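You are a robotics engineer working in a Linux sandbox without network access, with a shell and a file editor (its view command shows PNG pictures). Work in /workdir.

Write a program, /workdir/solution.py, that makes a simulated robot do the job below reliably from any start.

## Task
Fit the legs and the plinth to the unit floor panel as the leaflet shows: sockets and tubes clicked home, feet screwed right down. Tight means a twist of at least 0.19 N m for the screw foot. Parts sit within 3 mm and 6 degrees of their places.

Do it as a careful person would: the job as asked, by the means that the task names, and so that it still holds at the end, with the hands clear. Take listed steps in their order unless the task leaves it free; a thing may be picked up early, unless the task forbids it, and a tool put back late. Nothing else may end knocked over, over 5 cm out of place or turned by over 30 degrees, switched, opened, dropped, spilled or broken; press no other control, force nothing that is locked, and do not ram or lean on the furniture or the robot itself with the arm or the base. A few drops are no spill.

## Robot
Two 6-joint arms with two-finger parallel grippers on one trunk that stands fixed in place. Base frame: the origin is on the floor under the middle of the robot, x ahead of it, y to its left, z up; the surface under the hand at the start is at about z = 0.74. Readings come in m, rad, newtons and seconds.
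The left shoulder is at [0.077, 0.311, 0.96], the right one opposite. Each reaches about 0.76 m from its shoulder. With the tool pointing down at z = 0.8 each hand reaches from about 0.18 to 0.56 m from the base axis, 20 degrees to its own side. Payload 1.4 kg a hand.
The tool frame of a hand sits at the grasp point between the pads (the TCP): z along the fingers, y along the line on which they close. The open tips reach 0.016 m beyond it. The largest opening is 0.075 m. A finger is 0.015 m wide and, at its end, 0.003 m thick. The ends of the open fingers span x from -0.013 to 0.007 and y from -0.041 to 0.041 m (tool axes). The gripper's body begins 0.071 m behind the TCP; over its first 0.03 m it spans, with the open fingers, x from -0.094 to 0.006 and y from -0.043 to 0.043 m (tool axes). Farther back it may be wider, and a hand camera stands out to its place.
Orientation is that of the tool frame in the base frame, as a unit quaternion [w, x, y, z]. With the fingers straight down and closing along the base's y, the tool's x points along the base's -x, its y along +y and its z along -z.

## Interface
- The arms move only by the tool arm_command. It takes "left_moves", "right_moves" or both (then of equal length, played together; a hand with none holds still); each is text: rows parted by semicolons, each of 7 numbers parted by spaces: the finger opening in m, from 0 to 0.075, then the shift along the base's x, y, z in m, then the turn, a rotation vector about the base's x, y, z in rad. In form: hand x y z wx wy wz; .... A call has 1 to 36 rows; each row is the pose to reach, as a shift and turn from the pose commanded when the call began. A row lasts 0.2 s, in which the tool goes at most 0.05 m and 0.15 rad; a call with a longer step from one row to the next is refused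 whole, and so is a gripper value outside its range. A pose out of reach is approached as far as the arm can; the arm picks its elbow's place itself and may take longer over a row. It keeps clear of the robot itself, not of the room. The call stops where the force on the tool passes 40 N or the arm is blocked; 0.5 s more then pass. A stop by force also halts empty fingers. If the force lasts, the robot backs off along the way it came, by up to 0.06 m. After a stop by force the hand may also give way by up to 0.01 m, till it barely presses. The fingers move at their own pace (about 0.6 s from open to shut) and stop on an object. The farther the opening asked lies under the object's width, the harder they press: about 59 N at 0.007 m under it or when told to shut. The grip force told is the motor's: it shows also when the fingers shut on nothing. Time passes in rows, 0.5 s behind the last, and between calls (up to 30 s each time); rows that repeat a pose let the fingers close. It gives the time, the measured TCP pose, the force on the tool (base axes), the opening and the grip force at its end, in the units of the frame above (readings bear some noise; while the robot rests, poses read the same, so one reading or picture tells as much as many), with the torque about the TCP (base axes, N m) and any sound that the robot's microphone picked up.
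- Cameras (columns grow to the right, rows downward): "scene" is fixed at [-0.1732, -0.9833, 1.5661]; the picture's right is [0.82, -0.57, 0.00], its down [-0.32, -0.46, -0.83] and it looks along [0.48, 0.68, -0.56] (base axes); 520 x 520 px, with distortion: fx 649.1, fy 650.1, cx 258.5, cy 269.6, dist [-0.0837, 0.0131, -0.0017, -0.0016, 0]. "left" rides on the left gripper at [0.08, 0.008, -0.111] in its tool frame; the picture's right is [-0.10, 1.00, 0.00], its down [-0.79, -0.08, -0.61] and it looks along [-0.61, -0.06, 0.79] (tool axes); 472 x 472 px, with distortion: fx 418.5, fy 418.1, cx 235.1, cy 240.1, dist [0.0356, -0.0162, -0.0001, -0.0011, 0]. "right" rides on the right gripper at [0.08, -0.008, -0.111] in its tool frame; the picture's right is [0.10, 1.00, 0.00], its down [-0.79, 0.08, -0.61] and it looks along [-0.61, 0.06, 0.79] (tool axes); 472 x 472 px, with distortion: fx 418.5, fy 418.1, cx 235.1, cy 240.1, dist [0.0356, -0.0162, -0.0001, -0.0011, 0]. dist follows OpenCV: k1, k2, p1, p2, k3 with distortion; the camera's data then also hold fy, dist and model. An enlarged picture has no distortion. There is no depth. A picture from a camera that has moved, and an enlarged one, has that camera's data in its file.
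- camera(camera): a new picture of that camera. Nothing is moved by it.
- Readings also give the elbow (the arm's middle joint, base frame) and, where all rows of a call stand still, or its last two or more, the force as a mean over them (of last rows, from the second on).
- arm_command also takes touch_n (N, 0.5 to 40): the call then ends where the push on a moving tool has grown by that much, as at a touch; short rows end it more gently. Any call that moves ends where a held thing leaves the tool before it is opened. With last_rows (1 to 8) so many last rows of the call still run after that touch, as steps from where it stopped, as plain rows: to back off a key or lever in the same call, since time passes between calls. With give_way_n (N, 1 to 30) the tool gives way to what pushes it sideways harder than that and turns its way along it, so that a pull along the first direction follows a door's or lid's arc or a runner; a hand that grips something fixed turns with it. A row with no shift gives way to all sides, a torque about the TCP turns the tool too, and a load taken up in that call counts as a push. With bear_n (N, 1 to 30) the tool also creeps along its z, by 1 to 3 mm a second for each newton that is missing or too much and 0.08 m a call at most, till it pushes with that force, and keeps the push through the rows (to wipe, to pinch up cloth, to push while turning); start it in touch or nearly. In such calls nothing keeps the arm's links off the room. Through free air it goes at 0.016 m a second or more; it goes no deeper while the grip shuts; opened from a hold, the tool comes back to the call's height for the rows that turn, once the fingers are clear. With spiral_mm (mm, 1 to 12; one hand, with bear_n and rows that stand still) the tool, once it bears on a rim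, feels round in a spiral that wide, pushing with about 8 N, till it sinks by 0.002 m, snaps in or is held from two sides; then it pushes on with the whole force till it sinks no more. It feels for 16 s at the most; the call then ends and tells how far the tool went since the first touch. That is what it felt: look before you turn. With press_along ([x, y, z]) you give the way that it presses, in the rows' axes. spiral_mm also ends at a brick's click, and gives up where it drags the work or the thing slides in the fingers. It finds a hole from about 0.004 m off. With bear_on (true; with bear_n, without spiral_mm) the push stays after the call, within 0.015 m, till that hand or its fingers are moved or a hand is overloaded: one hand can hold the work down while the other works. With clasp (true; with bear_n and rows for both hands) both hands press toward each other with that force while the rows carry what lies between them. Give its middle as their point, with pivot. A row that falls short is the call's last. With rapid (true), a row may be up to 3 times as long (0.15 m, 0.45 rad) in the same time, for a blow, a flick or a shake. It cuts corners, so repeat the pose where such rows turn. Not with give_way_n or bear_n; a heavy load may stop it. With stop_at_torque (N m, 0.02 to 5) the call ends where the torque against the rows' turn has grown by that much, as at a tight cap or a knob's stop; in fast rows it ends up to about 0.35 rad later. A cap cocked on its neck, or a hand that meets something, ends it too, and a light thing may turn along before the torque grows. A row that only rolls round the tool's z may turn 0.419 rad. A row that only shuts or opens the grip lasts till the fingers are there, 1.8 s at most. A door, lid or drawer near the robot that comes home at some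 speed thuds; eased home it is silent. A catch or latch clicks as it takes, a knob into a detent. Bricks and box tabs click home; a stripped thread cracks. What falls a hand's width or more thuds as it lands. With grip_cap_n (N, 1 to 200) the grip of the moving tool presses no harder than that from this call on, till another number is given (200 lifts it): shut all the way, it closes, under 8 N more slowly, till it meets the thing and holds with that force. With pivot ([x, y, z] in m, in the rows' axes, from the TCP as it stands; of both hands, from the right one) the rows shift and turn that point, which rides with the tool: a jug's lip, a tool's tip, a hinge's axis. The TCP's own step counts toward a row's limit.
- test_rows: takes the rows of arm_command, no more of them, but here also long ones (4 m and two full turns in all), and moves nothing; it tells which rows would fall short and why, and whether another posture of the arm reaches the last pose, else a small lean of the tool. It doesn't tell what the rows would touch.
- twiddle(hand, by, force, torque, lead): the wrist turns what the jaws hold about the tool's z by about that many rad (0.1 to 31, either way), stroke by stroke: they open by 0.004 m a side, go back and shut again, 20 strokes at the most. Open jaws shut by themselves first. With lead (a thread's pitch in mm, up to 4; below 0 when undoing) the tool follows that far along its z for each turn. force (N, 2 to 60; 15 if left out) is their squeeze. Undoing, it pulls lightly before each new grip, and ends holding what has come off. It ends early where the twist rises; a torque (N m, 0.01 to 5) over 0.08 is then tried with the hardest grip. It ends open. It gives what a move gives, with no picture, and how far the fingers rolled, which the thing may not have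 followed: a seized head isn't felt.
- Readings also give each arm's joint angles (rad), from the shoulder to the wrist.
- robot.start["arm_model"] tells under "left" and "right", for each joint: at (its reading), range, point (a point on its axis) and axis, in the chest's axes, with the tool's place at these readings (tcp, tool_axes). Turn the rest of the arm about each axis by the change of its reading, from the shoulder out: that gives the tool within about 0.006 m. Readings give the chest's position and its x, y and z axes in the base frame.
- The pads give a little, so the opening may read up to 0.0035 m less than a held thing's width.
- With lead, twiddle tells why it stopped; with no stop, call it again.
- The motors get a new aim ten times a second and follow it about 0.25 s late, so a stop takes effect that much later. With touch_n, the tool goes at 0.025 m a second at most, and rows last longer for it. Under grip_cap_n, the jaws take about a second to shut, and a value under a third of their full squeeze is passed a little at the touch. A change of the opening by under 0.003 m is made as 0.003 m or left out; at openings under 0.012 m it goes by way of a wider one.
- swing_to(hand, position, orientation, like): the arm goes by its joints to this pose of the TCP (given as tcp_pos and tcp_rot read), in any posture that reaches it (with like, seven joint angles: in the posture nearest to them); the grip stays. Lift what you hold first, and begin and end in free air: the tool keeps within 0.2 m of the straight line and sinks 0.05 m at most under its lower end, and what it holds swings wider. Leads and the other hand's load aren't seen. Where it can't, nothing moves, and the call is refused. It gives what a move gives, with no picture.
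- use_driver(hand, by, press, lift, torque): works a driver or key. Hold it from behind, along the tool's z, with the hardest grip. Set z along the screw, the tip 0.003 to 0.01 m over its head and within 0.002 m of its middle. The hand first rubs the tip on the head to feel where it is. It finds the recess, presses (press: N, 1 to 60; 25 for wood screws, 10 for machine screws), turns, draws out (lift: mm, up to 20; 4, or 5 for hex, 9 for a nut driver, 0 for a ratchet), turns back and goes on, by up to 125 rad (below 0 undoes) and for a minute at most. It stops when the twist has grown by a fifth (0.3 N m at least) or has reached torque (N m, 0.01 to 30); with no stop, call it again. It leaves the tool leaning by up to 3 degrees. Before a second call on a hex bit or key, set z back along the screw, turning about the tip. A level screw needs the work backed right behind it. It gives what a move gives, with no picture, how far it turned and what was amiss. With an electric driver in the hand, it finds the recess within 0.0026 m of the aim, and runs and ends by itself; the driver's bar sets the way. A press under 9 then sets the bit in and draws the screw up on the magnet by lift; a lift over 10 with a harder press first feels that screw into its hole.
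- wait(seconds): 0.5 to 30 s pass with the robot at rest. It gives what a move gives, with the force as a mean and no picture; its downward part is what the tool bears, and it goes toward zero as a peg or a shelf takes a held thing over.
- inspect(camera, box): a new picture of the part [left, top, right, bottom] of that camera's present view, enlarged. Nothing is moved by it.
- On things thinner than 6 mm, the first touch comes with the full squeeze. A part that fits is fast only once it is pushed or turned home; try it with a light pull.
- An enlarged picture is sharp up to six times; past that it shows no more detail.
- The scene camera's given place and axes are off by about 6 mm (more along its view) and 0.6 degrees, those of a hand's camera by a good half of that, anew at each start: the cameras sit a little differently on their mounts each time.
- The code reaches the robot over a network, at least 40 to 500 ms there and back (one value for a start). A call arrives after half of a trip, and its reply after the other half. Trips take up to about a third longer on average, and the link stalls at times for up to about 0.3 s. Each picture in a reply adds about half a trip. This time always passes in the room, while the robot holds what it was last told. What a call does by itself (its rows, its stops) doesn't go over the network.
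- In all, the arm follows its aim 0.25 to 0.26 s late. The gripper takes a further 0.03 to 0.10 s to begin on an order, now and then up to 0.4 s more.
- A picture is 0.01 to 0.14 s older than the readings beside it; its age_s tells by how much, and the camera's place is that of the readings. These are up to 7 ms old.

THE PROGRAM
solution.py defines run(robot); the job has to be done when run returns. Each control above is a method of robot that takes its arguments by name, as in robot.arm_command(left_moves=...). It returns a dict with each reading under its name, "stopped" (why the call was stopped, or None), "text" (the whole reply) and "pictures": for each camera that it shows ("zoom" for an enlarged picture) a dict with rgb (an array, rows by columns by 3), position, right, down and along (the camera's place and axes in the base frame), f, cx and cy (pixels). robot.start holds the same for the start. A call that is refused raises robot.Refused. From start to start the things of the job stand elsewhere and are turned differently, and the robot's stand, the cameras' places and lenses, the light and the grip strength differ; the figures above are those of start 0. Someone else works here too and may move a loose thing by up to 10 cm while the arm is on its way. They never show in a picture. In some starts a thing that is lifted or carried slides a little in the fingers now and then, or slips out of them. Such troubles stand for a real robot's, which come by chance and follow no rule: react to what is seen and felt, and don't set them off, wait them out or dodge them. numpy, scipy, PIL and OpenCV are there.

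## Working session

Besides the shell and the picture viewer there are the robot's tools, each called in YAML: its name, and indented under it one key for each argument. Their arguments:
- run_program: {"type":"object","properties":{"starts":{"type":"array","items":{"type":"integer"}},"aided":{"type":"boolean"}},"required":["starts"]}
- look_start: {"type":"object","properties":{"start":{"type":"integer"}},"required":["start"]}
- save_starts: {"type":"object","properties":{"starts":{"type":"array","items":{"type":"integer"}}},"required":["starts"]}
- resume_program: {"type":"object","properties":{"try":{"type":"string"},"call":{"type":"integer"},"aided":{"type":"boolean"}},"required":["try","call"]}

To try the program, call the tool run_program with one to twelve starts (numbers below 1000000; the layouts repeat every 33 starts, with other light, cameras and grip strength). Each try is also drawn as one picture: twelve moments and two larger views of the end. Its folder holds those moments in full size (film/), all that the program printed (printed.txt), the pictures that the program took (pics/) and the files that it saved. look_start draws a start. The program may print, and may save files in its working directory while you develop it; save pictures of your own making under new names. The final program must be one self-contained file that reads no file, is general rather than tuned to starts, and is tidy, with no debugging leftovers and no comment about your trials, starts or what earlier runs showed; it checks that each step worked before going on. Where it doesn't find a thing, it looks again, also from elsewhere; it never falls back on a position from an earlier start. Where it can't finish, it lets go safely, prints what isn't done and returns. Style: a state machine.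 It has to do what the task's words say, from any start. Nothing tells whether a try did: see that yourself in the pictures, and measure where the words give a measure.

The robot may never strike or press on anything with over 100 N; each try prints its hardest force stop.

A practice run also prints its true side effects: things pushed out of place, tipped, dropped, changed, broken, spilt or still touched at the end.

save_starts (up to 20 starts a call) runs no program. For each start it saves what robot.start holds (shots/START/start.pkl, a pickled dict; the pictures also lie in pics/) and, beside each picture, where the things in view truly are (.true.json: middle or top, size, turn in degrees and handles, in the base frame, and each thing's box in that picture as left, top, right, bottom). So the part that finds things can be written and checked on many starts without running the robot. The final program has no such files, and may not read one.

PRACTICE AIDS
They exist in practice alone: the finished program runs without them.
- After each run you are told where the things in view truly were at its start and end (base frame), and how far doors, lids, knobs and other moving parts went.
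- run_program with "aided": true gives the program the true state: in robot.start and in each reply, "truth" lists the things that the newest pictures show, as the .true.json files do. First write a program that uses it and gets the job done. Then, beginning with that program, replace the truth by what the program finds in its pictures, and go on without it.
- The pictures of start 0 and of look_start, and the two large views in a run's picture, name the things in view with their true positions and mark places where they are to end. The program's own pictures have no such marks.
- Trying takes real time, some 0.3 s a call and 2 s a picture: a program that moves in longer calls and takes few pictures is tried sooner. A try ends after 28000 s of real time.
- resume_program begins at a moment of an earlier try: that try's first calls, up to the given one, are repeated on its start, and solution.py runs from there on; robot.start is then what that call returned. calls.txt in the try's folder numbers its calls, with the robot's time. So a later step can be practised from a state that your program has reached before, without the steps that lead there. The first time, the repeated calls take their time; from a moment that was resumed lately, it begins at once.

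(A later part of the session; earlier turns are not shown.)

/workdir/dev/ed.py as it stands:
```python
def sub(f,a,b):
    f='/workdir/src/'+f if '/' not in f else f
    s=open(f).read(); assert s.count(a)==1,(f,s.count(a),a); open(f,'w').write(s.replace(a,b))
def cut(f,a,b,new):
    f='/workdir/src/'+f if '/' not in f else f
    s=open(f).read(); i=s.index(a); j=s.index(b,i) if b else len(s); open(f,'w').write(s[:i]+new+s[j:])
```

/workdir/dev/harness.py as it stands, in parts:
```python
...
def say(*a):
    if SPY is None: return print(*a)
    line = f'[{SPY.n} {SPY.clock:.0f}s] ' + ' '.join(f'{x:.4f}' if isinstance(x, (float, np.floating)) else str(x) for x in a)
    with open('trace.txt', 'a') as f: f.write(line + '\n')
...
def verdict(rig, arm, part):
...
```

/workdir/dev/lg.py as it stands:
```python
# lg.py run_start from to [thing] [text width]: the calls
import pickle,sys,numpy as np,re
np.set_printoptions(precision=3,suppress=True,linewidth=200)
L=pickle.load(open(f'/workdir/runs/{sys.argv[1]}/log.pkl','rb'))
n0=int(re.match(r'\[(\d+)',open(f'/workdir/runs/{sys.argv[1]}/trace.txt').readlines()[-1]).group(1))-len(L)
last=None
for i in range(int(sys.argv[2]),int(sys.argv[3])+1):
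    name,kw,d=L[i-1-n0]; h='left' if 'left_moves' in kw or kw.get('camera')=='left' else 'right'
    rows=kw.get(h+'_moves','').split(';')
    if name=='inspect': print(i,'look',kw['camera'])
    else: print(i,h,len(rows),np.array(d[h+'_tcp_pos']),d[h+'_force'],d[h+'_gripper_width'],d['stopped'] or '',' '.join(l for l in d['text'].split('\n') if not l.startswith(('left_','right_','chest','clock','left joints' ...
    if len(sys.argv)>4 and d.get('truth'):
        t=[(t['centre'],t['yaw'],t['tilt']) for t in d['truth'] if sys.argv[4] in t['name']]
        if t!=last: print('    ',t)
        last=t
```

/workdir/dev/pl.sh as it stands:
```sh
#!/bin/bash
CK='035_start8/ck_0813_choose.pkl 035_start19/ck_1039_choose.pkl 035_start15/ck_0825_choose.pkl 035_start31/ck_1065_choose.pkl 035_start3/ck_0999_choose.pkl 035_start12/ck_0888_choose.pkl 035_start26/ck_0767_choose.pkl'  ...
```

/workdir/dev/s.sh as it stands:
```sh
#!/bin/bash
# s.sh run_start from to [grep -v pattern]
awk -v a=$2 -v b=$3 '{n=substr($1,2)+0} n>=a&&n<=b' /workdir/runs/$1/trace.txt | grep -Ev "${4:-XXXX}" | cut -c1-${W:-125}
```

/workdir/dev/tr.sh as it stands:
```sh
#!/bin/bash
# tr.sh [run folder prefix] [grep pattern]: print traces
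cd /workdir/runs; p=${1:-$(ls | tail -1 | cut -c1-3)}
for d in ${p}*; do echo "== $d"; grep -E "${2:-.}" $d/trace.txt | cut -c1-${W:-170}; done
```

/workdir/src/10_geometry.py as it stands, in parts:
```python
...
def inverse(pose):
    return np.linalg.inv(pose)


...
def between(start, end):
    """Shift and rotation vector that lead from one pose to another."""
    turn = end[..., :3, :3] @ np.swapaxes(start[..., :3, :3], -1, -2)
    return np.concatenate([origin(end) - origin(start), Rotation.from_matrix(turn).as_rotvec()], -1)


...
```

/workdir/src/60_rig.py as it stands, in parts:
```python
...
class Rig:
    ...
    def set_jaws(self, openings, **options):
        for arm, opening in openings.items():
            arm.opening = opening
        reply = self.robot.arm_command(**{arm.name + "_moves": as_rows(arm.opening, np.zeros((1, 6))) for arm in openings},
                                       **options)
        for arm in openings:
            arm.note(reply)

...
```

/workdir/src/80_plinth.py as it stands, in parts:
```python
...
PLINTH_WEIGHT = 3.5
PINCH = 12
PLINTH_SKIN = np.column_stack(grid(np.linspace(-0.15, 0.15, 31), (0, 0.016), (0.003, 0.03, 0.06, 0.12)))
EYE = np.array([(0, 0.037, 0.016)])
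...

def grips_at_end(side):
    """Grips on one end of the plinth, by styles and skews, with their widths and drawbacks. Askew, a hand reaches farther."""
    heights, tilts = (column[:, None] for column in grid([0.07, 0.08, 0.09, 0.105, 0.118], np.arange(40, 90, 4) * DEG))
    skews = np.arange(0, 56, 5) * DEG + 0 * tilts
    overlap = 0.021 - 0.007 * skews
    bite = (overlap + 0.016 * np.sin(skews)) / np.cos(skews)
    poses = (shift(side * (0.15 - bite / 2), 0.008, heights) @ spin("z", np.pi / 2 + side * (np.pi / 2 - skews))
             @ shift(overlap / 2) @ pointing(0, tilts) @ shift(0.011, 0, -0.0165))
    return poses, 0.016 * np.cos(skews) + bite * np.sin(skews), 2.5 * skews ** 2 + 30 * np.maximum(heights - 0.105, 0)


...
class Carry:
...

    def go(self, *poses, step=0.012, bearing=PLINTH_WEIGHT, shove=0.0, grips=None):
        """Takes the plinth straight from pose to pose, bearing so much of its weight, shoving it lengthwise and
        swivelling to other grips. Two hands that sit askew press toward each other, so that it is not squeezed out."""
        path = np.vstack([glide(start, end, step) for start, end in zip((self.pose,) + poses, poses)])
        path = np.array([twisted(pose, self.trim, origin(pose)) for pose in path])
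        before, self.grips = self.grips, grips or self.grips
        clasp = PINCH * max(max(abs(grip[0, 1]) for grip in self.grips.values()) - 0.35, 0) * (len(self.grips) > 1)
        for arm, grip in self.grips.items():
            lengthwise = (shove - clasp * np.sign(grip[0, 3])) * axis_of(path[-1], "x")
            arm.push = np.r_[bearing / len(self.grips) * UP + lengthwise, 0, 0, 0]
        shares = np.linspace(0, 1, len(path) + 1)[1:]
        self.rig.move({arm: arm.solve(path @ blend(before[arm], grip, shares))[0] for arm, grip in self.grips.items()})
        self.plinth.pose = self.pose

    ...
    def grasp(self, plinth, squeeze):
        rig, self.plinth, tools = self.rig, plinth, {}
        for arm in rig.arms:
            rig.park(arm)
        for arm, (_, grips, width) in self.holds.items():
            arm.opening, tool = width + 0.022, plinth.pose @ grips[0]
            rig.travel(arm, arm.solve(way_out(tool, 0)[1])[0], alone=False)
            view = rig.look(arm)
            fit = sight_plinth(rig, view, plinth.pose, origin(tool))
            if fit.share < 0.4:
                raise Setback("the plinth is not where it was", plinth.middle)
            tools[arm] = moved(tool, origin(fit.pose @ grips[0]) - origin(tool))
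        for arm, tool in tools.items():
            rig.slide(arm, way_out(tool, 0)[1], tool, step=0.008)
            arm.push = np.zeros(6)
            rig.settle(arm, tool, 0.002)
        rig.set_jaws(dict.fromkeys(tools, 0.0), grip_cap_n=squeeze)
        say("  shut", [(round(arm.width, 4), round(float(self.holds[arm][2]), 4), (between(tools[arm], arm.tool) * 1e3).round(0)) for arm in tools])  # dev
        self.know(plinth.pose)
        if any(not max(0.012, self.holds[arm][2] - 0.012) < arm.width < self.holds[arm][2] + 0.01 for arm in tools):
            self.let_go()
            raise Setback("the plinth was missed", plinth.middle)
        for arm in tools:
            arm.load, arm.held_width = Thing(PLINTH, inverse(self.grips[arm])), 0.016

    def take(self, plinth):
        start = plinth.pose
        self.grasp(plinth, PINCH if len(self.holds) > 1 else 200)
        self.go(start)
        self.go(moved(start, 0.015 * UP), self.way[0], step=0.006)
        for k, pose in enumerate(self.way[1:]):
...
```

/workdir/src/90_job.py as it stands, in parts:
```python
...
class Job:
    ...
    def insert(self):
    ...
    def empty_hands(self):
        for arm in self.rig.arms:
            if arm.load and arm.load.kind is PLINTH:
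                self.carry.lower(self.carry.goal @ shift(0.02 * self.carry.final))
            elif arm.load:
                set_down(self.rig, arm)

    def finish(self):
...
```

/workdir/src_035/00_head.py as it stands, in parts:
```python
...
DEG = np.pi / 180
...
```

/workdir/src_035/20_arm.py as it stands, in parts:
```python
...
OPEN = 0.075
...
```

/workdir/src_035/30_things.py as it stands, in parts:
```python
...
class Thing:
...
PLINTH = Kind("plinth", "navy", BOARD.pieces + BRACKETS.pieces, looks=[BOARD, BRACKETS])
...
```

```bash
cd /workdir && ls runs/037_start31 runs/037_start31/film runs/037_start31/pics | head -80; dev/s.sh 037_start31 1076 1090; python3 dev/lg.py 037_start31 1076 1090 plinth 200
```

```text
runs/037_start31:
calls.txt
ck_1065_choose.pkl
ck_1091_recover.pkl
ck_1100_survey.pkl
ck_1136_choose.pkl
ck_1147_recover.pkl
film
film.png
log.pkl
pics
printed.txt
solution.py
trace.txt
v_1068_clip0.pkl
v_1068_leg0.pkl
v_1072_clip1.pkl
v_1072_leg1.pkl
v_1075_relocate.pkl
v_1078_boardr.pkl
v_1080_boardl.pkl
v_1100_wide0.pkl
v_1100_wide1.pkl
v_1100_wide2.pkl
v_1139_clip0.pkl
v_1139_leg0.pkl
v_1143_clip1.pkl
v_1143_leg1.pkl
v_1147_relocate.pkl

runs/037_start31/film:
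00_2458s.png
01_2458s.png
02_2458s.png
03_2590s.png
04_2590s.png
05_2590s.png
06_2590s.png
07_2590s.png
08_2590s.png
09_2653s.png
10_2653s.png
11_2653s.png

runs/037_start31/pics:
1136_zoom.json
1136_zoom.png
1138_zoom.json
1138_zoom.png
1139_zoom.json
1139_zoom.png
1140_zoom.json
1140_zoom.png
1142_zoom.json
1142_zoom.png
1143_zoom.json
1143_zoom.png
1144_zoom.json
1144_zoom.png
1146_zoom.json
1146_zoom.png
1149_zoom.json
1149_zoom.png
1151_zoom.json
1151_zoom.png
1166_zoom.json
1166_zoom.png
1168_zoom.json
1168_zoom.png
1171_zoom.json
1171_zoom.png
1174_zoom.json
1174_zoom.png
1176_zoom.json
1176_zoom.png
1178_zoom.json
1178_zoom.png
1180_zoom.json
1180_zoom.png
1182_zoom.json
[1078 2489s]   board right [ 1.  4. -0. -5. 15. -1.] 69 0.7200
[1080 2495s]   board left [-7.  4.  4.  4. 11.  9.] 116 0.6500
[1087 2515s]   shut [(0.0, 0.0483, array([  1.,  -5.,  -0.,   1., -10.,  -6.])), (0.0278, 0.0312, array([ -1.,   8.,   0.,  -
1076 right 15 [ 0.245 -0.379  1.018] [3.2, -0.1, 2.1] 0.075  
     [([0.603, -0.213, 0.79], -94.0, 0), ([0.609, -0.005, 0.79], -98.0, 0), ([0.738, -0.044, 0.805], -84.0, 0)]
1077 right 22 [ 0.735 -0.195  0.87 ] [-10.3, 0.3, 1.3] 0.0701  
1078 look right
1079 left 22 [0.731 0.113 0.866] [-10.8, 2.6, 2.3] 0.0529  
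1080 look left
1081 right 8 [ 0.754 -0.176  0.834] [-15.0, -1.7, 2.0] 0.0701  
1082 right 3 [ 0.756 -0.178  0.839] [10.8, 1.5, -2.9] 0.0701  
1083 left 10 [0.729 0.099 0.83 ] [-14.7, 3.4, 2.0] 0.0529  
1084 left 3 [0.732 0.099 0.837] [-6.2, 1.9, -0.2] 0.0529  
1085 left 3 [0.734 0.096 0.841] [7.6, -0.7, -2.1] 0.0529  
1086 left 3 [0.734 0.103 0.838] [7.0, -1.5, -3.0] 0.0529  
1087 left 1 [0.729 0.106 0.836] [10.1, -1.9, -0.8] 0.0278  
     [([0.603, -0.213, 0.79], -94.0, 0), ([0.609, -0.005, 0.79], -98.0, 0), ([0.749, -0.04, 0.805], -78.0, 2)]
1088 left 3 [0.729 0.106 0.836] [-2.9, 0.7, -0.1] 0.0278  
1089 left 1 [0.729 0.106 0.836] [-3.0, -0.1, -2.5] 0.0437  
     [([0.603, -0.213, 0.79], -94.0, 0), ([0.609, -0.005, 0.79], -98.0, 0), ([0.747, -0.041, 0.805], -77.0, 0)]
1090 right 8 [ 0.74  -0.197  0.869] [12.4, 0.8, -1.9] 0.0319  
```

```bash
cd /workdir && cat src/20_arm.py src/60_rig.py
```

```text
# ---------------------------------------------------------------- the arms

UPPER_ARM = 0.264
FOREARM = np.array([0.245, 0.06])
WRIST = 0.074
HAND = shift(0.1663, 0, -0.044) @ spin("y", np.pi / 2)
LOWEST = np.array([-2.0, -1.0, -1.5, -1.536, -1.536, -2.059])
HIGHEST = np.array([2.0, 2.0, 1.45, 1.536, 1.536, 2.059])
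STIFFNESS = np.array([80.0, 80.0, 80.0, 10.0, 10.0, 10.0])
OPEN = 0.075


class Arm:
    """Kinematics of one arm, and the gap between its readings, its commands and where it truly is.

    The links lie off the readings by an offset, by sag under their weight and by play in the gears.
    aim is the command that stands. The readings trail it by a droop and by up to a dead band; lag says how much of
    that (-1 to 1) is taken up, and more is a push on something. push is the force and torque that the tool is to
    put on what it touches.
    """

    GEAR_PLAY = np.array([0.14, 0.09, 0.03, 0.0, 0.07, 0.02]) * DEG
    FRICTION = np.array([0.38, 0.3, 0.55, 0.68, 0.72, 0.74]) * DEG
    LOAD_FRICTION = np.array([0, 0.125, 0.08, 0.45, 0.8, 0]) * DEG
    DROOP_GAIN = np.array([0.05, 0.35, 0.45, 0.5, 0.15, 0.1])

    def __init__(self, name, start):
        self.name = name
        self.side = 1 if name == "left" else -1
        self.base = np.array([0.06, 0.3 * self.side, 0.96])
        self.offset, self.droop, self.stiction = np.zeros(6), np.zeros(6), np.ones(6)
        self.flex = np.array([0.05, 0.05, 0.05, 1.0, 0.7, 0.7]) * DEG
        self.opening = OPEN
        self.load, self.held_width = None, 0.0
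        self.push = None
        self.note(start)
        self.aim, self.unsure = self.read, np.full(6, 0.1)
        self.given_mount = inverse(self.forward(self.read)) @ camera_pose(start["pictures"][name])
        self.mount = self.given_mount

    def note(self, reply):
        q = reply[self.name + "_joint angles"]
        self.read = np.array([-self.side * q[0], q[1], q[3] - np.pi / 2, q[4],
                              self.side * (q[5] - np.pi / 2), -self.side * q[6]])
        self.force = np.array(reply[self.name + "_force"])
        self.torque = np.array(reply[self.name + "_ft_torque"])
        self.width = reply[self.name + "_gripper_width"]

    def links(self, joints):
        """The frames behind each joint, and the tool's."""
        q = np.moveaxis(joints, -1, 0)
        steps = [shift(*self.base) @ spin("z", q[0]), shift(0.02) @ spin("y", q[1]),
                 shift(z=UPPER_ARM) @ spin("y", q[2]), shift(FOREARM[0], 0, FOREARM[1]) @ spin("y", q[3]),
                 shift(WRIST) @ spin("z", q[4]), spin("x", q[5]), HAND]
        return list(itertools.accumulate(steps, np.matmul))

    def forward(self, joints):
        return self.links(joints)[-1]

    def solve(self, tool):
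        """Joint angles for tool poses, and how far (rad) they keep from all limits; below 0: out of reach."""
        wrist = tool @ inverse(HAND)
        x, y, z = np.moveaxis(origin(wrist) - self.base, -1, 0)
        swing = np.arctan2(y, x)
        m = spin("z", -swing) @ wrist
        pitch = np.arctan2(-m[..., 2, 0], m[..., 0, 0])
        pitch = np.where(pitch < -2, pitch + 2 * np.pi, pitch)
        out, rise = np.hypot(x, y) - 0.02 - WRIST * np.cos(pitch), z + WRIST * np.sin(pitch)
        span, fore = np.hypot(out, rise), norm(FOREARM)
        at_shoulder = np.arccos(np.clip((UPPER_ARM ** 2 + span ** 2 - fore ** 2) / (2 * UPPER_ARM * span), -1, 1))
        at_wrist = np.arccos(np.clip((fore ** 2 + span ** 2 - UPPER_ARM ** 2) / (2 * fore * span), -1, 1))
        shoulder = np.pi / 2 - np.arctan2(rise, out) - at_shoulder
        slope = np.arctan2(FOREARM[1], FOREARM[0]) - np.arctan2(rise, out) + at_wrist
        joints = np.stack([swing, shoulder, slope - shoulder, pitch - slope, np.arcsin(np.clip(m[..., 1, 0], -1, 1)),
                           np.arctan2(-m[..., 1, 2], m[..., 1, 1])], -1)
        read = joints - self.offset
        room = np.minimum(read - LOWEST, HIGHEST - read).min(-1)
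        room = np.minimum(room, 1.4 - np.abs(joints[..., 4]))
        return joints, np.minimum(room, 8 * (UPPER_ARM + fore - span))

    def gravity(self, joints):
        links = self.links(joints)
        weights = [(origin(links[2]), 1.15), (origin(links[3]), 0.75), (origin(links[4]), 0.55),
                   (origin(links[5]) + 0.06 * axis_of(links[5], "x"), 0.7)]
        moments = [sum(np.sum(axis_of(links[j], axis) * np.cross(at - origin(links[j]), -9.81 * mass * UP), -1)
                       for at, mass in weights[min(max(j - 1, 0), 3):]) for j, axis in enumerate("zyyyzx")]
        return np.stack(moments, -1)

    def moments(self, joints, push):
        """The joint torques that make the tool push with a force and a torque."""
        links = self.links(joints)
        return np.stack([np.sum(axis_of(link, axis) * (np.cross(origin(links[-1]) - origin(link), push[:3]) + push[3:]), -1)
                         for link, axis in zip(links, "zyyyzx")], -1)

    def bias(self, joints):
        return self.offset + self.flex * self.gravity(joints)

    def band(self, joints):
        return self.stiction * (self.FRICTION + self.LOAD_FRICTION * np.abs(self.gravity(joints)))

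    def slack(self, lag):
        return -self.GEAR_PLAY * np.clip(lag, -1, 1)

    def true(self, read, lag):
        strain = self.flex * STIFFNESS * self.band(read) * (lag - np.clip(lag, -1.3, 1.3))
        return read + self.bias(read + self.offset) + self.slack(lag) - strain

    @property
    def joints(self):
        return self.true(self.read, self.lag)

    @property
    def tool(self):
        return self.forward(self.joints)

    @property
    def lag(self):
        return (self.aim - self.read - self.droop) / self.band(self.read)

    @property
    def span(self):
        """How far the fingers will be apart."""
        return self.width if self.load else self.opening

    def aims(self, path):
        """Commands that take the links along a path of true joint angles, and the lag at each."""
        joints = np.vstack([self.joints, path])
        wanted = joints - self.bias(joints)
        lags = [np.clip(self.lag, -1.3, 1.3)]
        for step in np.diff(wanted, axis=0):
            lags.append(np.clip(lags[-1] + step / (0.08 * DEG), np.minimum(lags[-1], -1), np.maximum(lags[-1], 1)))
        lags = np.array(lags)
        aims = wanted - self.slack(lags) + lags * self.band(wanted) + self.droop
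        if self.push is not None:
            aims += (1 / STIFFNESS + self.flex) * self.moments(joints, self.push)
        aims[0] = self.aim
        return aims, lags

    def observe(self, reply, aim, lag):
        """Takes the readings after a command, and learns from the joints that it dragged through free air.

        After a stop (no aim) the robot commands about the pose it has got to.
        """
        before = self.read
        self.note(reply)
        if aim is None:
            self.aim, self.unsure = self.read, np.full(6, 0.8)
            return
        self.aim = aim
        dragged = (np.abs(self.read - before) > 0.3 * DEG) & (np.abs(lag) > 0.95) & (self.push is None)
        miss = dragged * (self.lag - np.sign(lag))
        if np.abs(miss).max() > 2.5:
            self.unsure = np.full(6, 0.8)
        self.aim = aim - self.unsure * miss * self.band(self.read)
        miss = (1 - self.unsure) * np.clip(miss, -1, 1)
        self.droop = self.droop + self.DROOP_GAIN * miss * self.band(self.read)
        self.stiction = self.stiction * (1 + 0.05 * miss * np.sign(lag))
        self.unsure = np.maximum(self.unsure / (1 + dragged * self.unsure), 0.04)


def drive(robot, paths, hold=2, **options):
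    """Sends arms along paths of true joint angles (of equal length) and returns the last reply."""
    plans = {arm: np.hstack(arm.aims(np.atleast_2d(path))) for arm, path in paths.items()}
    needs = []
    for arm, plan in plans.items():
        tools = arm.forward(plan[:, :6])
        steps = between(tools[:-1], tools[1:])
        needs += [norm(steps[:, :3]) / 0.045, norm(steps[:, 3:]) / 0.135]
    counts = np.max(needs, 0).astype(int) + 1
    ticks = np.concatenate([[0]] + [k + np.arange(1, n + 1) / n for k, n in enumerate(counts)] + [[len(counts)] * hold])
    plans = {arm: np.array([np.interp(ticks, np.arange(len(plan)), column) for column in plan.T]).T
             for arm, plan in plans.items()}
    for first in range(0, len(ticks) - 1, 36):
        last = min(first + 36, len(ticks) - 1)
        moves = {}
        for arm, plan in plans.items():
            tools = arm.forward(plan[first:last + 1, :6])
            moves[arm.name + "_moves"] = as_rows(arm.opening, between(tools[0], tools[1:]))
        reply = robot.arm_command(**moves, **options)
        unknown = reply["stopped"] or "out of reach" in reply["text"] or "bear_n" in options
        for arm, plan in plans.items():
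            arm.observe(reply, None if unknown else plan[last, :6], plan[last, 6:])
        if reply["stopped"]:
            break
    return reply


def as_rows(opening, twists):
    return "; ".join(" ".join(f"{value:.5f}" for value in (opening, *twist)) for twist in twists)


def camera_pose(picture):
    pose = shift(*picture["position"])
    pose[:3, :3] = Rotation.from_matrix(np.c_[picture["right"], picture["down"], picture["along"]]).as_matrix()
    return pose
# ---------------------------------------------------------------- moving and looking

class Rig:
    """Both arms with their cameras, and what is known of the things around them."""

    def __init__(self, robot):
        self.robot = robot
        self.arms = [Arm(name, robot.start) for name in ("right", "left")]
        self.casts = {"right": 0.3, "left": 0.3}
        self.frames = {name: picture["rgb"].shape[:2] for name, picture in robot.start["pictures"].items()}
        self.latest = {}
        self.panel, self.clicks = None, 0
        self.things = [Thing(PLATFORM, shift())]

    def other(self, arm):
        return self.arms[1 - self.arms.index(arm)]

    def obstacles(self, *left_out):
        return [thing for thing in self.things if thing not in left_out]

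    def loose(self, kind):
        return [thing for thing in self.things if thing.kind is kind and thing.seat is None]

    def fitted(self, kind=None, hole=None):
        return [thing for thing in self.things if thing.seat and kind in (None, thing.kind) and hole in (None, thing.seat[1])]

    def seat(self, kind, hole):
        return self.panel.pose @ (PLINTH_SEAT if kind is PLINTH else shift(*HOLES[hole] + SEATS[kind][0] * UP))

    def place_panel(self, pose):
        """Takes a new pose of the panel, and with it of all that is fitted to it."""
        change = shift(*origin(pose)[:2], self.panel.pose[2, 3]) @ spin("z", heading(pose)) @ inverse(self.panel.pose)
        for thing in [self.panel] + self.fitted():
            thing.pose = change @ thing.pose

    def resting(self, arm):
        return np.array([0.45 * arm.side, -0.2, 0.25, 1.35, 0, 0])

    def park(self, arm):
        if np.abs(arm.joints - self.resting(arm)).max() > 0.2:
            self.travel(arm, self.resting(arm), hold=0, alone=False)

    def move(self, paths, hold=2, **options):
        reply = drive(self.robot, paths, hold, **options)
        self.clicks += "snap" in reply["text"] or "click" in reply["text"]
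        for arm in paths:
            if arm.load and arm.width < arm.held_width - 0.005:
                where, arm.load = origin(arm.tool), None
                raise Setback(f"a part slipped out of the {arm.name} hand", where)
        return reply

    def slide(self, arm, *tools, step=0.012, hold=2):
        """Goes straight from pose to pose."""
        path = np.vstack([glide(start, end, step) for start, end in zip((arm.tool,) + tools, tools)])
        return self.move({arm: arm.solve(path)[0]}, hold)

    def back_off(self, arm):
        """Draws the hand away from what it is close to."""
        arm.push = None
        tools = way_out(arm.tool, LIFT)
        if clearance(arm, arm.joints, self.things, load=arm.load) < 0.015 and arm.solve(np.array(tools))[1].min() > 0:
            self.slide(arm, *tools)

    def set_jaws(self, openings, **options):
        for arm, opening in openings.items():
            arm.opening = opening
        reply = self.robot.arm_command(**{arm.name + "_moves": as_rows(arm.opening, np.zeros((1, 6))) for arm in openings},
                                       **options)
        for arm in openings:
            arm.note(reply)

    def travel(self, arm, goal, hold=2, alone=True):
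        """Goes to the joint angles through free air, slowly at the end so that no joint coasts."""
        if alone:
            self.park(self.other(arm))
        for _ in range(3):
            path = route(arm, goal, self.things + [arm_as_thing(self.other(arm))])
            if path is None:
                raise Setback(f"no free way for the {arm.name} arm")
            last_step = goal - np.vstack([arm.joints, path])[-2]
            if not self.move({arm: np.vstack([path[:-1], goal - np.outer((0.45, 0.15, 0), last_step)])}, hold)["stopped"]:
                return
        raise Setback(f"the {arm.name} arm was stopped on its way")

    def settle(self, arm, tool, within=0.0007):
        """Nudges the arm until the tool is at the pose."""
        for _ in range(3):
            miss = between(arm.tool, tool)
            if norm(miss[:3]) < within and norm(miss[3:]) < 12 * within:
                break
            self.move({arm: arm.solve(tool)[0]})

    def look(self, arm, at=None, field=0.14):
        """A picture by the arm's camera; or an enlarged one that spans so wide a field at a point."""
        box = np.array([0, 0, *self.frames[arm.name][::-1]])
        if at is not None:
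            whole = self.latest[arm.name]
            seen = place(inverse(arm.tool @ arm.mount), at[None])[0]
            half = np.clip(whole.focal * field / 2 / seen[2], 45, box[2] / 2)
            middle = np.clip(whole.centre + whole.focal * seen[:2] / seen[2], half, box[2:] - half)
            box = np.r_[middle - half, middle + half].round()
        picture = self.robot.inspect(camera=arm.name, box=[int(edge) for edge in box])["pictures"]["zoom"]
        view = View(picture, arm, self.casts[arm.name])
        if at is None:
            self.latest[arm.name] = view
        else:
            view.white = whole.white
        return view

    def can_travel(self, arm, goal):
        return route(arm, goal, self.things + [arm_as_thing(self.other(arm))]) is not None

    def tour(self, arm, postures):
        """A picture from each posture to which there is a way, nearest first."""
        postures, views = list(postures), []
        while postures:
            self.park(self.other(arm))
            goal = postures.pop(int(np.argmin([norm(joints - arm.joints) for joints in postures])))
            if self.can_travel(arm, goal):
                self.travel(arm, goal)
                views.append(self.look(arm))
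        return views

    def peer(self, points, distances, facing=np.zeros(3)):
        """A picture by a free hand that shows as many of the points as can be, and looks about the given way."""
        options = []
        for arm in (arm for arm in self.arms if not arm.load):
            other = self.other(arm)
            things = self.things + [arm_as_thing(other, None if other.load else self.resting(other))]
            solid = [thing for thing in self.things if thing.kind.tone in ("black", "navy")] + things[-1:]
            for joints in viewpoints(arm, points, distances, things, 4000, margin=0.015)[:120]:
                camera = arm.forward(joints) @ arm.mount
                merit = (self.latest[arm.name].would_show(camera, points, solid).mean() - 0.02 * norm(joints - arm.joints)
                         + 0.6 * unit(points.mean(0) - origin(camera)) @ facing)
                options.append((merit, arm, joints))
        for _, arm, joints in sorted(options, key=lambda option: -option[0])[:20]:
            if not self.other(arm).load:
                self.park(self.other(arm))
            if self.can_travel(arm, joints):
                self.travel(arm, joints, alone=False)
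                return self.look(arm)
        raise Setback("no place to look from")

    def sweep(self, arm):
        """Pictures of the table ahead of the arm, from heights that are safe whatever stands there."""
        postures = []
        for bearing, out in itertools.product((-40, -10, 20), (0.24, 0.4)):
            tools = (shift(*arm.base[:2], 0.955) @ spin("z", bearing * DEG * arm.side) @ shift(out)
                     @ pointing(0, np.arange(-0.4, 0.5, 0.05)))
            joints, room = arm.solve(tools)
            postures.append(joints[np.argmax(room > 0.08)])
        return self.tour(arm, postures)

    def cover(self, points, views, times, arms, worth=0.015, farthest=0.55):
        """More pictures, until each of the points has been seen from so many sides, or no picture is worth while."""
        options = [(view.arm, None, view.pose, view) for view in views]
        for arm in arms:
            sample = self.latest[arm.name]
            near = points[norm(points - arm.base) < 0.85]
            postures = viewpoints(arm, near, (0.22, farthest - 0.05), self.things, margin=0.015)[:250] if len(near) else []
            options += [(arm, joints, arm.forward(joints) @ arm.mount, sample) for joints in postures]
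        rays = np.array([points - origin(pose) for _, _, pose, _ in options])
        solid = [thing for thing in self.things if thing.kind in (PLINTH, TUBE)]
        seen = np.array([sample.would_show(pose, points, solid) for _, _, pose, sample in options]) & (norm(rays) < farthest)
        rays, fresh, counts, chosen = rays / norm(rays)[..., None], seen.copy(), np.zeros(len(points)), []
        for turn in range(len(views) + 20):
            gains = fresh @ np.maximum(times - counts, 0)
            best = turn if turn < len(views) else int(np.argmax(gains))
            if turn >= len(views):
                if gains[best] <= worth * len(points):
                    break
                chosen.append(options[best])
            counts += fresh[best]
            fresh &= ~(seen[best] & (np.sum(rays * rays[best], -1) > np.cos(15 * DEG)))
        return [view for arm in arms for view in self.tour(arm, [joints for own, joints, _, _ in chosen if own is arm])]

    def find_panel(self, arms):
        """Takes the panel's pose afresh from wide views."""
        half, views = PANEL.pieces[0].half[:2], []
        table = Map(0.004, TABLE + 0.018, origin(self.panel.pose), (0.33, 0.33))
        for around, times in ((0.0, 1), (0.1, 2)):
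            points = np.column_stack(grid(*np.linspace(-half - around, half + around, 6).T, [0]))
            views += self.cover(place(self.panel.pose, points), views, times, arms, 0.08)
            rough = table.match(table.wood(views), half, heading(self.panel.pose) + np.arange(-40, 41, 2) * DEG)[1]
            rough = moved(rough, table.height * UP)
            legs = [Thing(part.kind, rough @ inverse(self.panel.pose) @ part.pose) for part in self.fitted()]
            found = Thing(PANEL, Fit(views, PANEL, rough, [0.01, 0.01, 0, 0, 0, 0.04], (16, 10, 6, 4, 3), legs).pose)
            say("  find_panel", len(views), (between(self.panel.pose, found.pose) * 1e3).round(1), round(agreement(found, views, legs), 2))  # dev
            for view in views: keep(f"wide{views.index(view)}", view, [found])  # dev
            if agreement(found, views, legs) > 0.45:
                return self.place_panel(found.pose)
        raise Setback("the panel is not in sight")

    def balance(self, name, views):
        self.casts[name] = colour_cast(views)
        for view in views:
            view.cast = self.casts[name]
```

```bash
cd /workdir && python3 - <<'E'
import sys; sys.path.insert(0,'dev')
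from ed import sub
f='src/80_plinth.py'
sub(f,'''def grips_at_end(side):
''','''def pinch(skew, shallower=0.0):
    """For fingers askew on an end of the plinth: how far they reach past its corner, how much of its length lies
    between them, and their width."""
    overlap = 0.021 - 0.007 * skew - shallower
    bite = (overlap + 0.016 * np.sin(skew)) / np.cos(skew)
    return overlap, bite, 0.016 * np.cos(skew) + bite * np.sin(skew)


def skew_of(grip):
    return np.arcsin(min(abs(grip[0, 1]), 0.9))


def grips_at_end(side):
''')
sub(f,'''    skews = np.arange(0, 56, 5) * DEG + 0 * tilts
    overlap = 0.021 - 0.007 * skews
    bite = (overlap + 0.016 * np.sin(skews)) / np.cos(skews)
''','''    skews = np.arange(0, 61, 5) * DEG + 0 * tilts
    overlap, bite, widths = pinch(skews)
''')
sub(f,'''return poses, 0.016 * np.cos(skews) + bite * np.sin(skews), 2.5''','''return poses, widths, 2.5''')
sub(f,'''    def go(self, *poses, step=0.012, bearing=PLINTH_WEIGHT, shove=0.0, grips=None):
        """Takes the plinth straight from pose to pose, bearing so much of its weight, shoving it lengthwise and
        swivelling to other grips. Two hands that sit askew press toward each other, so that it is not squeezed out."""''','''    def go(self, *poses, step=0.012, bearing=PLINTH_WEIGHT, shove=0.0, grips=None):
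        """Takes the plinth straight from pose to pose, bearing so much of its weight, shoving it lengthwise and
        swivelling to other grips.

        So that it is not squeezed out, hands that sit askew press toward each other and shut only so far.
        """''')
sub(f,'''        clasp = PINCH * max(max(abs(grip[0, 1]) for grip in self.grips.values()) - 0.35, 0) * (len(self.grips) > 1)
        for arm, grip in self.grips.items():
''','''        clasp = PINCH * max(np.sin(max(map(skew_of, self.grips.values()))) - 0.35, 0) * (len(self.grips) > 1)
        for arm, grip in self.grips.items():
            if arm.load and skew_of(grip) > 0.4:
                arm.opening = min(pinch(skew_of(grip), 0.005)[2], arm.width - 0.002) - 0.003
''')
sub(f,'''            arm.opening, tool = width + 0.022, plinth.pose @ grips[0]''','''            arm.opening, tool = min(width + 0.022, OPEN), plinth.pose @ grips[0]''')
sub(f,'''        rig.set_jaws(dict.fromkeys(tools, 0.0), grip_cap_n=squeeze)
        say(''','''        rig.set_jaws({arm: width * (skew_of(grips[0]) > 0.65) for arm, (_, grips, width) in self.holds.items()}, grip_cap_n=squeeze)
        say(''')
sub(f,'''        for arm in tools:
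            arm.load, arm.held_width = Thing(PLINTH, inverse(self.grips[arm])), 0.016

    def take(self, plinth):
        start = plinth.pose
        self.grasp(plinth, PINCH if len(self.holds) > 1 else 200)
        self.go(start)
''','''        self.go(plinth.pose, bearing=0)
        say("  clasped", [(round(arm.width, 4), (between(tools[arm], arm.tool) * 1e3).round(0)) for arm in tools])  # dev
        for arm in tools:
            arm.load, arm.held_width = Thing(PLINTH, inverse(self.grips[arm])), 0.016

    def take(self, plinth):
        start = plinth.pose
        self.grasp(plinth, PINCH if len(self.holds) > 1 else 200)
        self.go(start)
        verdict(self.rig, self.rig.arms[0], Thing(PLINTH, self.pose))  # dev
''')
E
grep -n "def verdict" -A22 dev/harness.py; dev/pl.sh
```

```text
65:def verdict(rig, arm, part):
66-    if not SPY.truth: return
67-    rig.look(arm); tp = true_things(SPY.truth, 'panel')
68-    if tp: SPY.tp = tp[0]
69-    tp = getattr(SPY, 'tp', None)
70-    if tp is None: return
71-    P = shift(*tp['centre'][:2], 0.758) @ spin('z', tp['yaw'] * DEG); want = place(inverse(rig.panel.pose), part.middle[None])[0]
72-    c = [(norm(place(inverse(P), np.array([t['centre']]))[0] - want), t) for t in SPY.truth if part.kind.name in t['name']]
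73-    if c:
74-        t = min(c, key=lambda a: a[0])[1]; say('  TRUE', t['name'], ((place(inverse(P), np.array([t['centre']]))[0] - want) * 1e3).round(1), 'yaw', round(t['yaw'] - tp['yaw']), 'tilt', t['tilt'], 'panel', tp['centre'][:2], tp['yaw'])
75-def describe(c):
76-    sk = lambda g: f"{np.degrees(np.arcsin(abs(g[0,1]))):.0f}"
77-    return ' | '.join(f"{a.name} x{g[0][0,3]:.2f} h{g[0][2,3]:.3f} t{lean_of(g[0]@spin('x',np.pi))/DEG:.0f} m{sk(g[0])}>{sk(g[-1])} blind{blindness(a,g[-1]):.1f}" for a, (_, g, _) in c.holds.items()) + f' cost {c.cost:.1f} z{c.way[0,2,3]:.2f} {"final" if c.final else "rest"}'
78-def job_body(robot):
79-    if CK:
80-        mine = os.path.basename(os.getcwd()).split('_')[1]
81-        job, robot.n0 = undump('/workdir/runs/' + [c for c in CK.split() if mine + '/' in c][0])
82-        job.setbacks = dict.fromkeys(STEPS, 0); job.plans = dict.fromkeys(STEPS, 0); pass
83-    else: job = Job(robot)
84-    job_loop(job, robot)
85-def job_loop(job, robot):
86-    while job.state != 'done':
87-        if job.state in ('choose', 'survey', 'recover', 'hang_plinth', 'check_plinth'): dump((job, robot.n), f'ck_{robot.n:04d}_{job.state}.pkl')
```

```bash
cd /workdir && python3 - <<'E'
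import sys; sys.path.insert(0,'dev')
from ed import sub
f='src/80_plinth.py'
sub(f,'''            if arm.load and skew_of(grip) > 0.4:
                arm.opening = min(pinch(skew_of(grip), 0.005)[2], arm.width - 0.002) - 0.003
''','''            if arm.load:
                arm.opening = pinch(skew_of(grip), 0.007)[2] * (skew_of(grip) > ASKEW)
''')
sub(f,'''(skew_of(grips[0]) > 0.65)''','''(skew_of(grips[0]) > ASKEW)''')
sub(f,'''PINCH = 12
''','''PINCH, ASKEW = 12, 38 * DEG
''')
E
dev/pl.sh
```

```text
(no output)
```

resume_program:
  try: "035_start31"
  call: 1065
  aided: true

```text
start 31: the program ran to its end; ended at 2663 s after 96 calls; force stops 0; side effects: none; picture: runs/038_start31/film.png
truly, at the start (base frame, m): unit floor panel middle [0.549, -0.106, 0.749], turned -90.0 degrees; plinth clip middle [0.389, 0.01, 0.748], turned 164.0 degrees; plinth clip middle [0.408, -0.586, 0.748], turned -81.0 degrees; short navy plinth middle [0.738, -0.044, 0.805], turned -84.0 degrees; leg socket middle [0.555, 0.328, 0.758], turned 135.0 degrees; leg tube middle [0.376, 0.139, 0.756], turned 84.0 degrees; screw foot middle [0.422, 0.331, 0.76], turned 54.0 degrees; leg socket middle [0.524, -0.313, 0.768], turned -97.0 degrees; leg tube middle [0.379, -0.302, 0.756], turned -14.0 degrees; screw foot middle [0.75, -0.411, 0.76], turned -62.0 degrees; leg tube middle [0.395, 0.199, 0.79], turned -76.0 degrees; screw foot middle [0.698, 0.209, 0.76], turned -162.0 degrees; leg socket middle [0.513, -0.4, 0.768], turned -97.0 degrees; leg tube middle [0.389, -0.436, 0.756], turned -82.0 degrees; screw foot middle [0.372, -0.198, 0.76], turned 154.0 degrees; leg parts holder middle [0.562, -0.362, 0.751], turned -97.0 degrees
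truly, at the end (base frame, m): unit floor panel middle [0.547, -0.106, 0.749], turned -92.0 degrees; plinth clip middle [0.602, -0.214, 0.791], turned -94.0 degrees; plinth clip middle [0.611, -0.004, 0.79], turned -93.0 degrees; short navy plinth middle [0.642, -0.111, 0.818], turned -93.0 degrees; leg socket middle [0.475, 0.002, 0.764], turned 97.0 degrees; leg tube middle [0.59, -0.213, 0.813], turned -161.0 degrees; screw foot middle [0.589, -0.213, 0.867], turned -3.0 degrees; leg socket middle [0.597, -0.003, 0.764], turned -71.0 degrees; leg tube middle [0.475, 0.002, 0.813], turned 161.0 degrees; screw foot middle [0.475, 0.002, 0.867], turned -58.0 degrees; leg socket middle [0.468, -0.208, 0.764], turned -33.0 degrees; leg tube middle [0.597, -0.003, 0.813], turned -99.0 degrees; screw foot middle [0.468, -0.208, 0.867], turned -163.0 degrees; leg socket middle [0.59, -0.213, 0.764], turned -80.0 degrees; leg tube middle [0.468, -0.208, 0.813], turned -177.0 degrees; screw foot middle [0.597, -0.003, 0.867], turned 161.0 degrees
legs and plinth are fitted
```

```bash
cd /workdir; W=190 dev/tr.sh 038 | tail -70
```

```text
[1068 2463s]   leg 0 [-0.6  2.8  1.8  5.5 -4.3 -0. ] 210 0.7500
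[1068 2463s]   clip 0 -5.8000 0.9000 [96, 98, 37, 99, 36, 37, 35, 40, 39]
[1069 2463s]   TRUE plinth clip [ 0.7 -1.5  0. ] yaw -6 tilt 0 panel [0.547, -0.106] -92.0000
[1072 2470s]   leg 1 [ 0.4  1.9 -0.  -2.2 -7.2  0. ] 192 0.7100
[1072 2470s]   clip 1 -1.3000 0.6700 [71, 71, 70, 75, 15, 14, 13, 11, 10]
[1073 2470s]   TRUE plinth clip [-0.3 -0.3  0. ] yaw -2 tilt 0 panel [0.547, -0.106] -92.0000
[1075 2478s]   relocate plinth [-0. -3. -1. -4. -7. -6.] 145 0.9200
[1075 2478s] CARRY right x0.13 h0.100 t72 m55>30 blind0.3 | left x-0.14 h0.100 t72 m35>35 blind0.5 cost 12.3 z0.80 final
[1078 2488s]   board right [ 0.  4. -0. -8. 19. 10.] 69 0.7000
[1080 2495s]   board left [-8.  6.  3.  2. 15.  8.] 125 0.6900
[1089 2514s]   shut [(0.0503, 0.0483, array([  0.,  -1.,   3.,  -0., -10.,  16.])), (0.0315, 0.0312, array([  1.,  -1.,   1.,  -2., -19.,  -5.]))]
[1090 2516s]   clasped [(0.0503, array([ -0.,   2.,   3.,   1., -11.,  19.])), (0.0313, array([  2.,  -1.,   2.,  -2., -21.,  -4.]))]
[1092 2518s]   TRUE short navy plinth [-1.  -1.   1.3] yaw 8 tilt 0 panel [0.547, -0.106] -92.0000
[1094 2524s]   carried [0.0456, 0.0307] [ 2. -1.  0. -4. -7. -1.]
[1095 2524s]   TRUE short navy plinth [-0.3  0.4  1.5] yaw 7 tilt 1 panel [0.547, -0.106] -92.0000
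[1096 2527s]   carried [0.0406, 0.0307] [  3.  -4.   1.  -7. -15.  -2.]
[1097 2527s]   TRUE short navy plinth [-2.2 -1.   1.7] yaw 6 tilt 1 panel [0.547, -0.106] -92.0000
[1098 2530s]   carried [0.0364, 0.0307] [ 0. -2. -1. -6. -5. -4.]
[1099 2530s]   TRUE short navy plinth [-2.9 -2.2  2.3] yaw 4 tilt 0 panel [0.547, -0.106] -92.0000
[1100 2533s]   carried [0.0338, 0.0301] [  2.  -3.   1.   0. -15.   2.]
[1101 2533s]   TRUE short navy plinth [-3.3 -2.3  2.1] yaw 4 tilt 1 panel [0.547, -0.106] -92.0000
[1102 2536s]   carried [0.0316, 0.0295] [-1. -4. -1. -8.  1. 12.]
[1103 2536s]   TRUE short navy plinth [-3.4 -3.4  2.4] yaw 3 tilt 1 panel [0.547, -0.106] -92.0000
[1104 2538s]   carried [0.0295, 0.029] [ -2.  -6.  -1. -18.   4.  21.]
[1105 2538s]   TRUE short navy plinth [-3.6 -3.6  2.1] yaw 2 tilt 1 panel [0.547, -0.106] -92.0000
[1106 2541s]   settle [ -0.2  -3.4   5.4 -36.4  -7.7  21.6] [0.0293, 0.0288]
[1107 2544s]   settle [-1.3 -2.2 -2.6  3.6  7.5 14.4] [0.0291, 0.029]
[1108 2545s]   settle [ 0.6  4.2 -4.9 25.5  0.4 -7.1] [0.0286, 0.0293]
[1110 2547s]   board left [-6.  7.  1.  9. 16. 19.] 182 0.7500
[1111 2547s]   board right [-0.  7.  1.  9. 14. 11.] 173 0.7400
[1111 2547s]   leg 0 [-5.7 10.7 -3.   1.   4.6 -0. ] 60 0.8500
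[1111 2547s]   leg 1 [ 0.1 -1.5 -0.3  2.   0.7  0. ] 71 0.8600
[1111 2547s]   eyes [-3.5 -2.1 -2.4 -1.7 -0.4] [2.  0.6 0.9 0.6 0.9] pins off [[-5.5, 14.4, 20.1], [-2.6, 15.6, 18.2]]
[1112 2547s]   TRUE short navy plinth [-2.8 13.6 32. ] yaw 0 tilt 1 panel [0.547, -0.106] -92.0000
[1113 2552s]   settle [  2.9   2.5   5.3  18.5 -12.8 -24.6] [0.0283, 0.029]
[1114 2554s]   settle [ 0.6 -0.5 -1.1 -2.9 -1.7 -8.3] [0.0283, 0.029]
[1115 2554s]   board left [-3. -1. -1.  9.  4. -2.] 118 0.7100
[1116 2554s]   board right [2. 1. 1. 2. 2. 1.] 131 0.8100
[1116 2554s]   leg 0 [-4.3  6.9 -2.6 17.4  5.4  0.1] 67 0.7300
[1116 2554s]   leg 1 [-0.3 -2.3 -0.6  0.1  1.1 -0. ] 84 0.8500
[1116 2554s]   eyes [-2.  -0.8 -1.8 -1.8 -1.5] [1.7 0.6 0.9 0.6 0.9] pins off [[-1.1, 3.0, 5.7], [1.9, 2.5, 7.0]]
[1117 2554s]   TRUE short navy plinth [ 2.6  0.8 20. ] yaw 0 tilt 1 panel [0.547, -0.106] -92.0000
[1118 2559s]   settle [  0.   -0.8  -4.  -11.8   4.   -3.2] [0.0283, 0.0288]
[1119 2560s]   settle [-0.4 -1.   0.  -1.  -1.3 -4.4] [0.0283, 0.0286]
[1120 2562s]   settle [ 1.1 -1.3  2.5 -4.8 -4.7  2.3] [0.0283, 0.0286]
[1122 2566s]   peck 0 [0. 0.] [[-0.9, -0.1, -11.0], [2.0, -1.2, -12.8]] [ True  True]
[1130 2588s]   leg 0 [ 0.5  0.7 -1.2  4.1 -6.1  0. ] 71 0.7200
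[1130 2588s]   pin 0 left [ 2.5 -1.5  0. ] [0.  0.1 0.1] 103 0.9000
[1131 2588s]   TRUE short navy plinth [ 3.8 -2.2 -0. ] yaw 0 tilt 0 panel [0.547, -0.106] -92.0000
[1134 2599s]   leg 1 [ 1.7 -0.1 -0.2 -2.9 -2.2 -0. ] 34 0.8700
[1134 2599s]   pin 1 right [ 3.4 -0.3 -0. ] [-0.  -0.1  0.2] 120 0.9500
[1135 2599s]   TRUE short navy plinth [ 3.8 -2.2 -0. ] yaw 0 tilt 0 panel [0.547, -0.106] -92.0000
[1135 2599s]   STRAIGHT right x0.15 h0.067 t64 m20>20 blind0.0 cost 2.0 z0.76 rest
[1138 2611s]   board right [ 1.  2. -1. -8. -2.  1.] 142 0.7400
[1142 2620s]   shut [(0.0232, 0.0238, array([ 0., -0.,  0.,  1.,  1., -2.]))]
[1143 2622s]   clasped [(0.0232, array([ 0., -0.,  0.,  1.,  1., -2.]))]
[1145 2627s]   leg 0 [ -7.5   4.9   4.9   3.8 -10.8  -0. ] 66 0.6800
[1145 2627s]   pin 0 left [ 1.   1.6 -0. ] [-0.1  0.6 -0.3] 155 0.9200
[1146 2627s]   TRUE short navy plinth [ 2.7 -0.2  1. ] yaw -1 tilt 2 panel [0.547, -0.106] -92.0000
[1148 2630s]   leg 0 [ -7.6   5.2   5.3   4.3 -12.1  -0. ] 69 0.7100
[1148 2630s]   pin 0 left [-0.   1.3 -0. ] [-0.1  0.5 -0.3] 150 0.8800
[1149 2630s]   TRUE short navy plinth [ 1.7 -0.2  1. ] yaw -1 tilt 2 panel [0.547, -0.106] -92.0000
[1155 2646s]   leg 0 [-2.5  2.3 -0.3  6.  -6.8  0. ] 55 0.6200
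[1155 2646s]   pin 0 left [ 0.2  2.9 -0. ] [-0.3  0.7 -0.6] 147 0.8800
[1156 2646s]   TRUE short navy plinth [ 1.7 -0.2 -0. ] yaw -1 tilt 2 panel [0.547, -0.106] -92.0000
[1159 2657s]   leg 1 [ 0.8 -0.1 -0.6  0.1 -0.8  0. ] 41 0.7100
[1159 2657s]   pin 1 right [ 0.5 -0.9  0. ] [0.1 0.4 0.1] 110 0.7500
[1160 2657s]   TRUE short navy plinth [ 1.7 -0.2 -0. ] yaw -1 tilt 2 panel [0.547, -0.106] -92.0000
[1161 2663s] END [] 0 setbacks
[1161 2663s] cpu 14.6650
```

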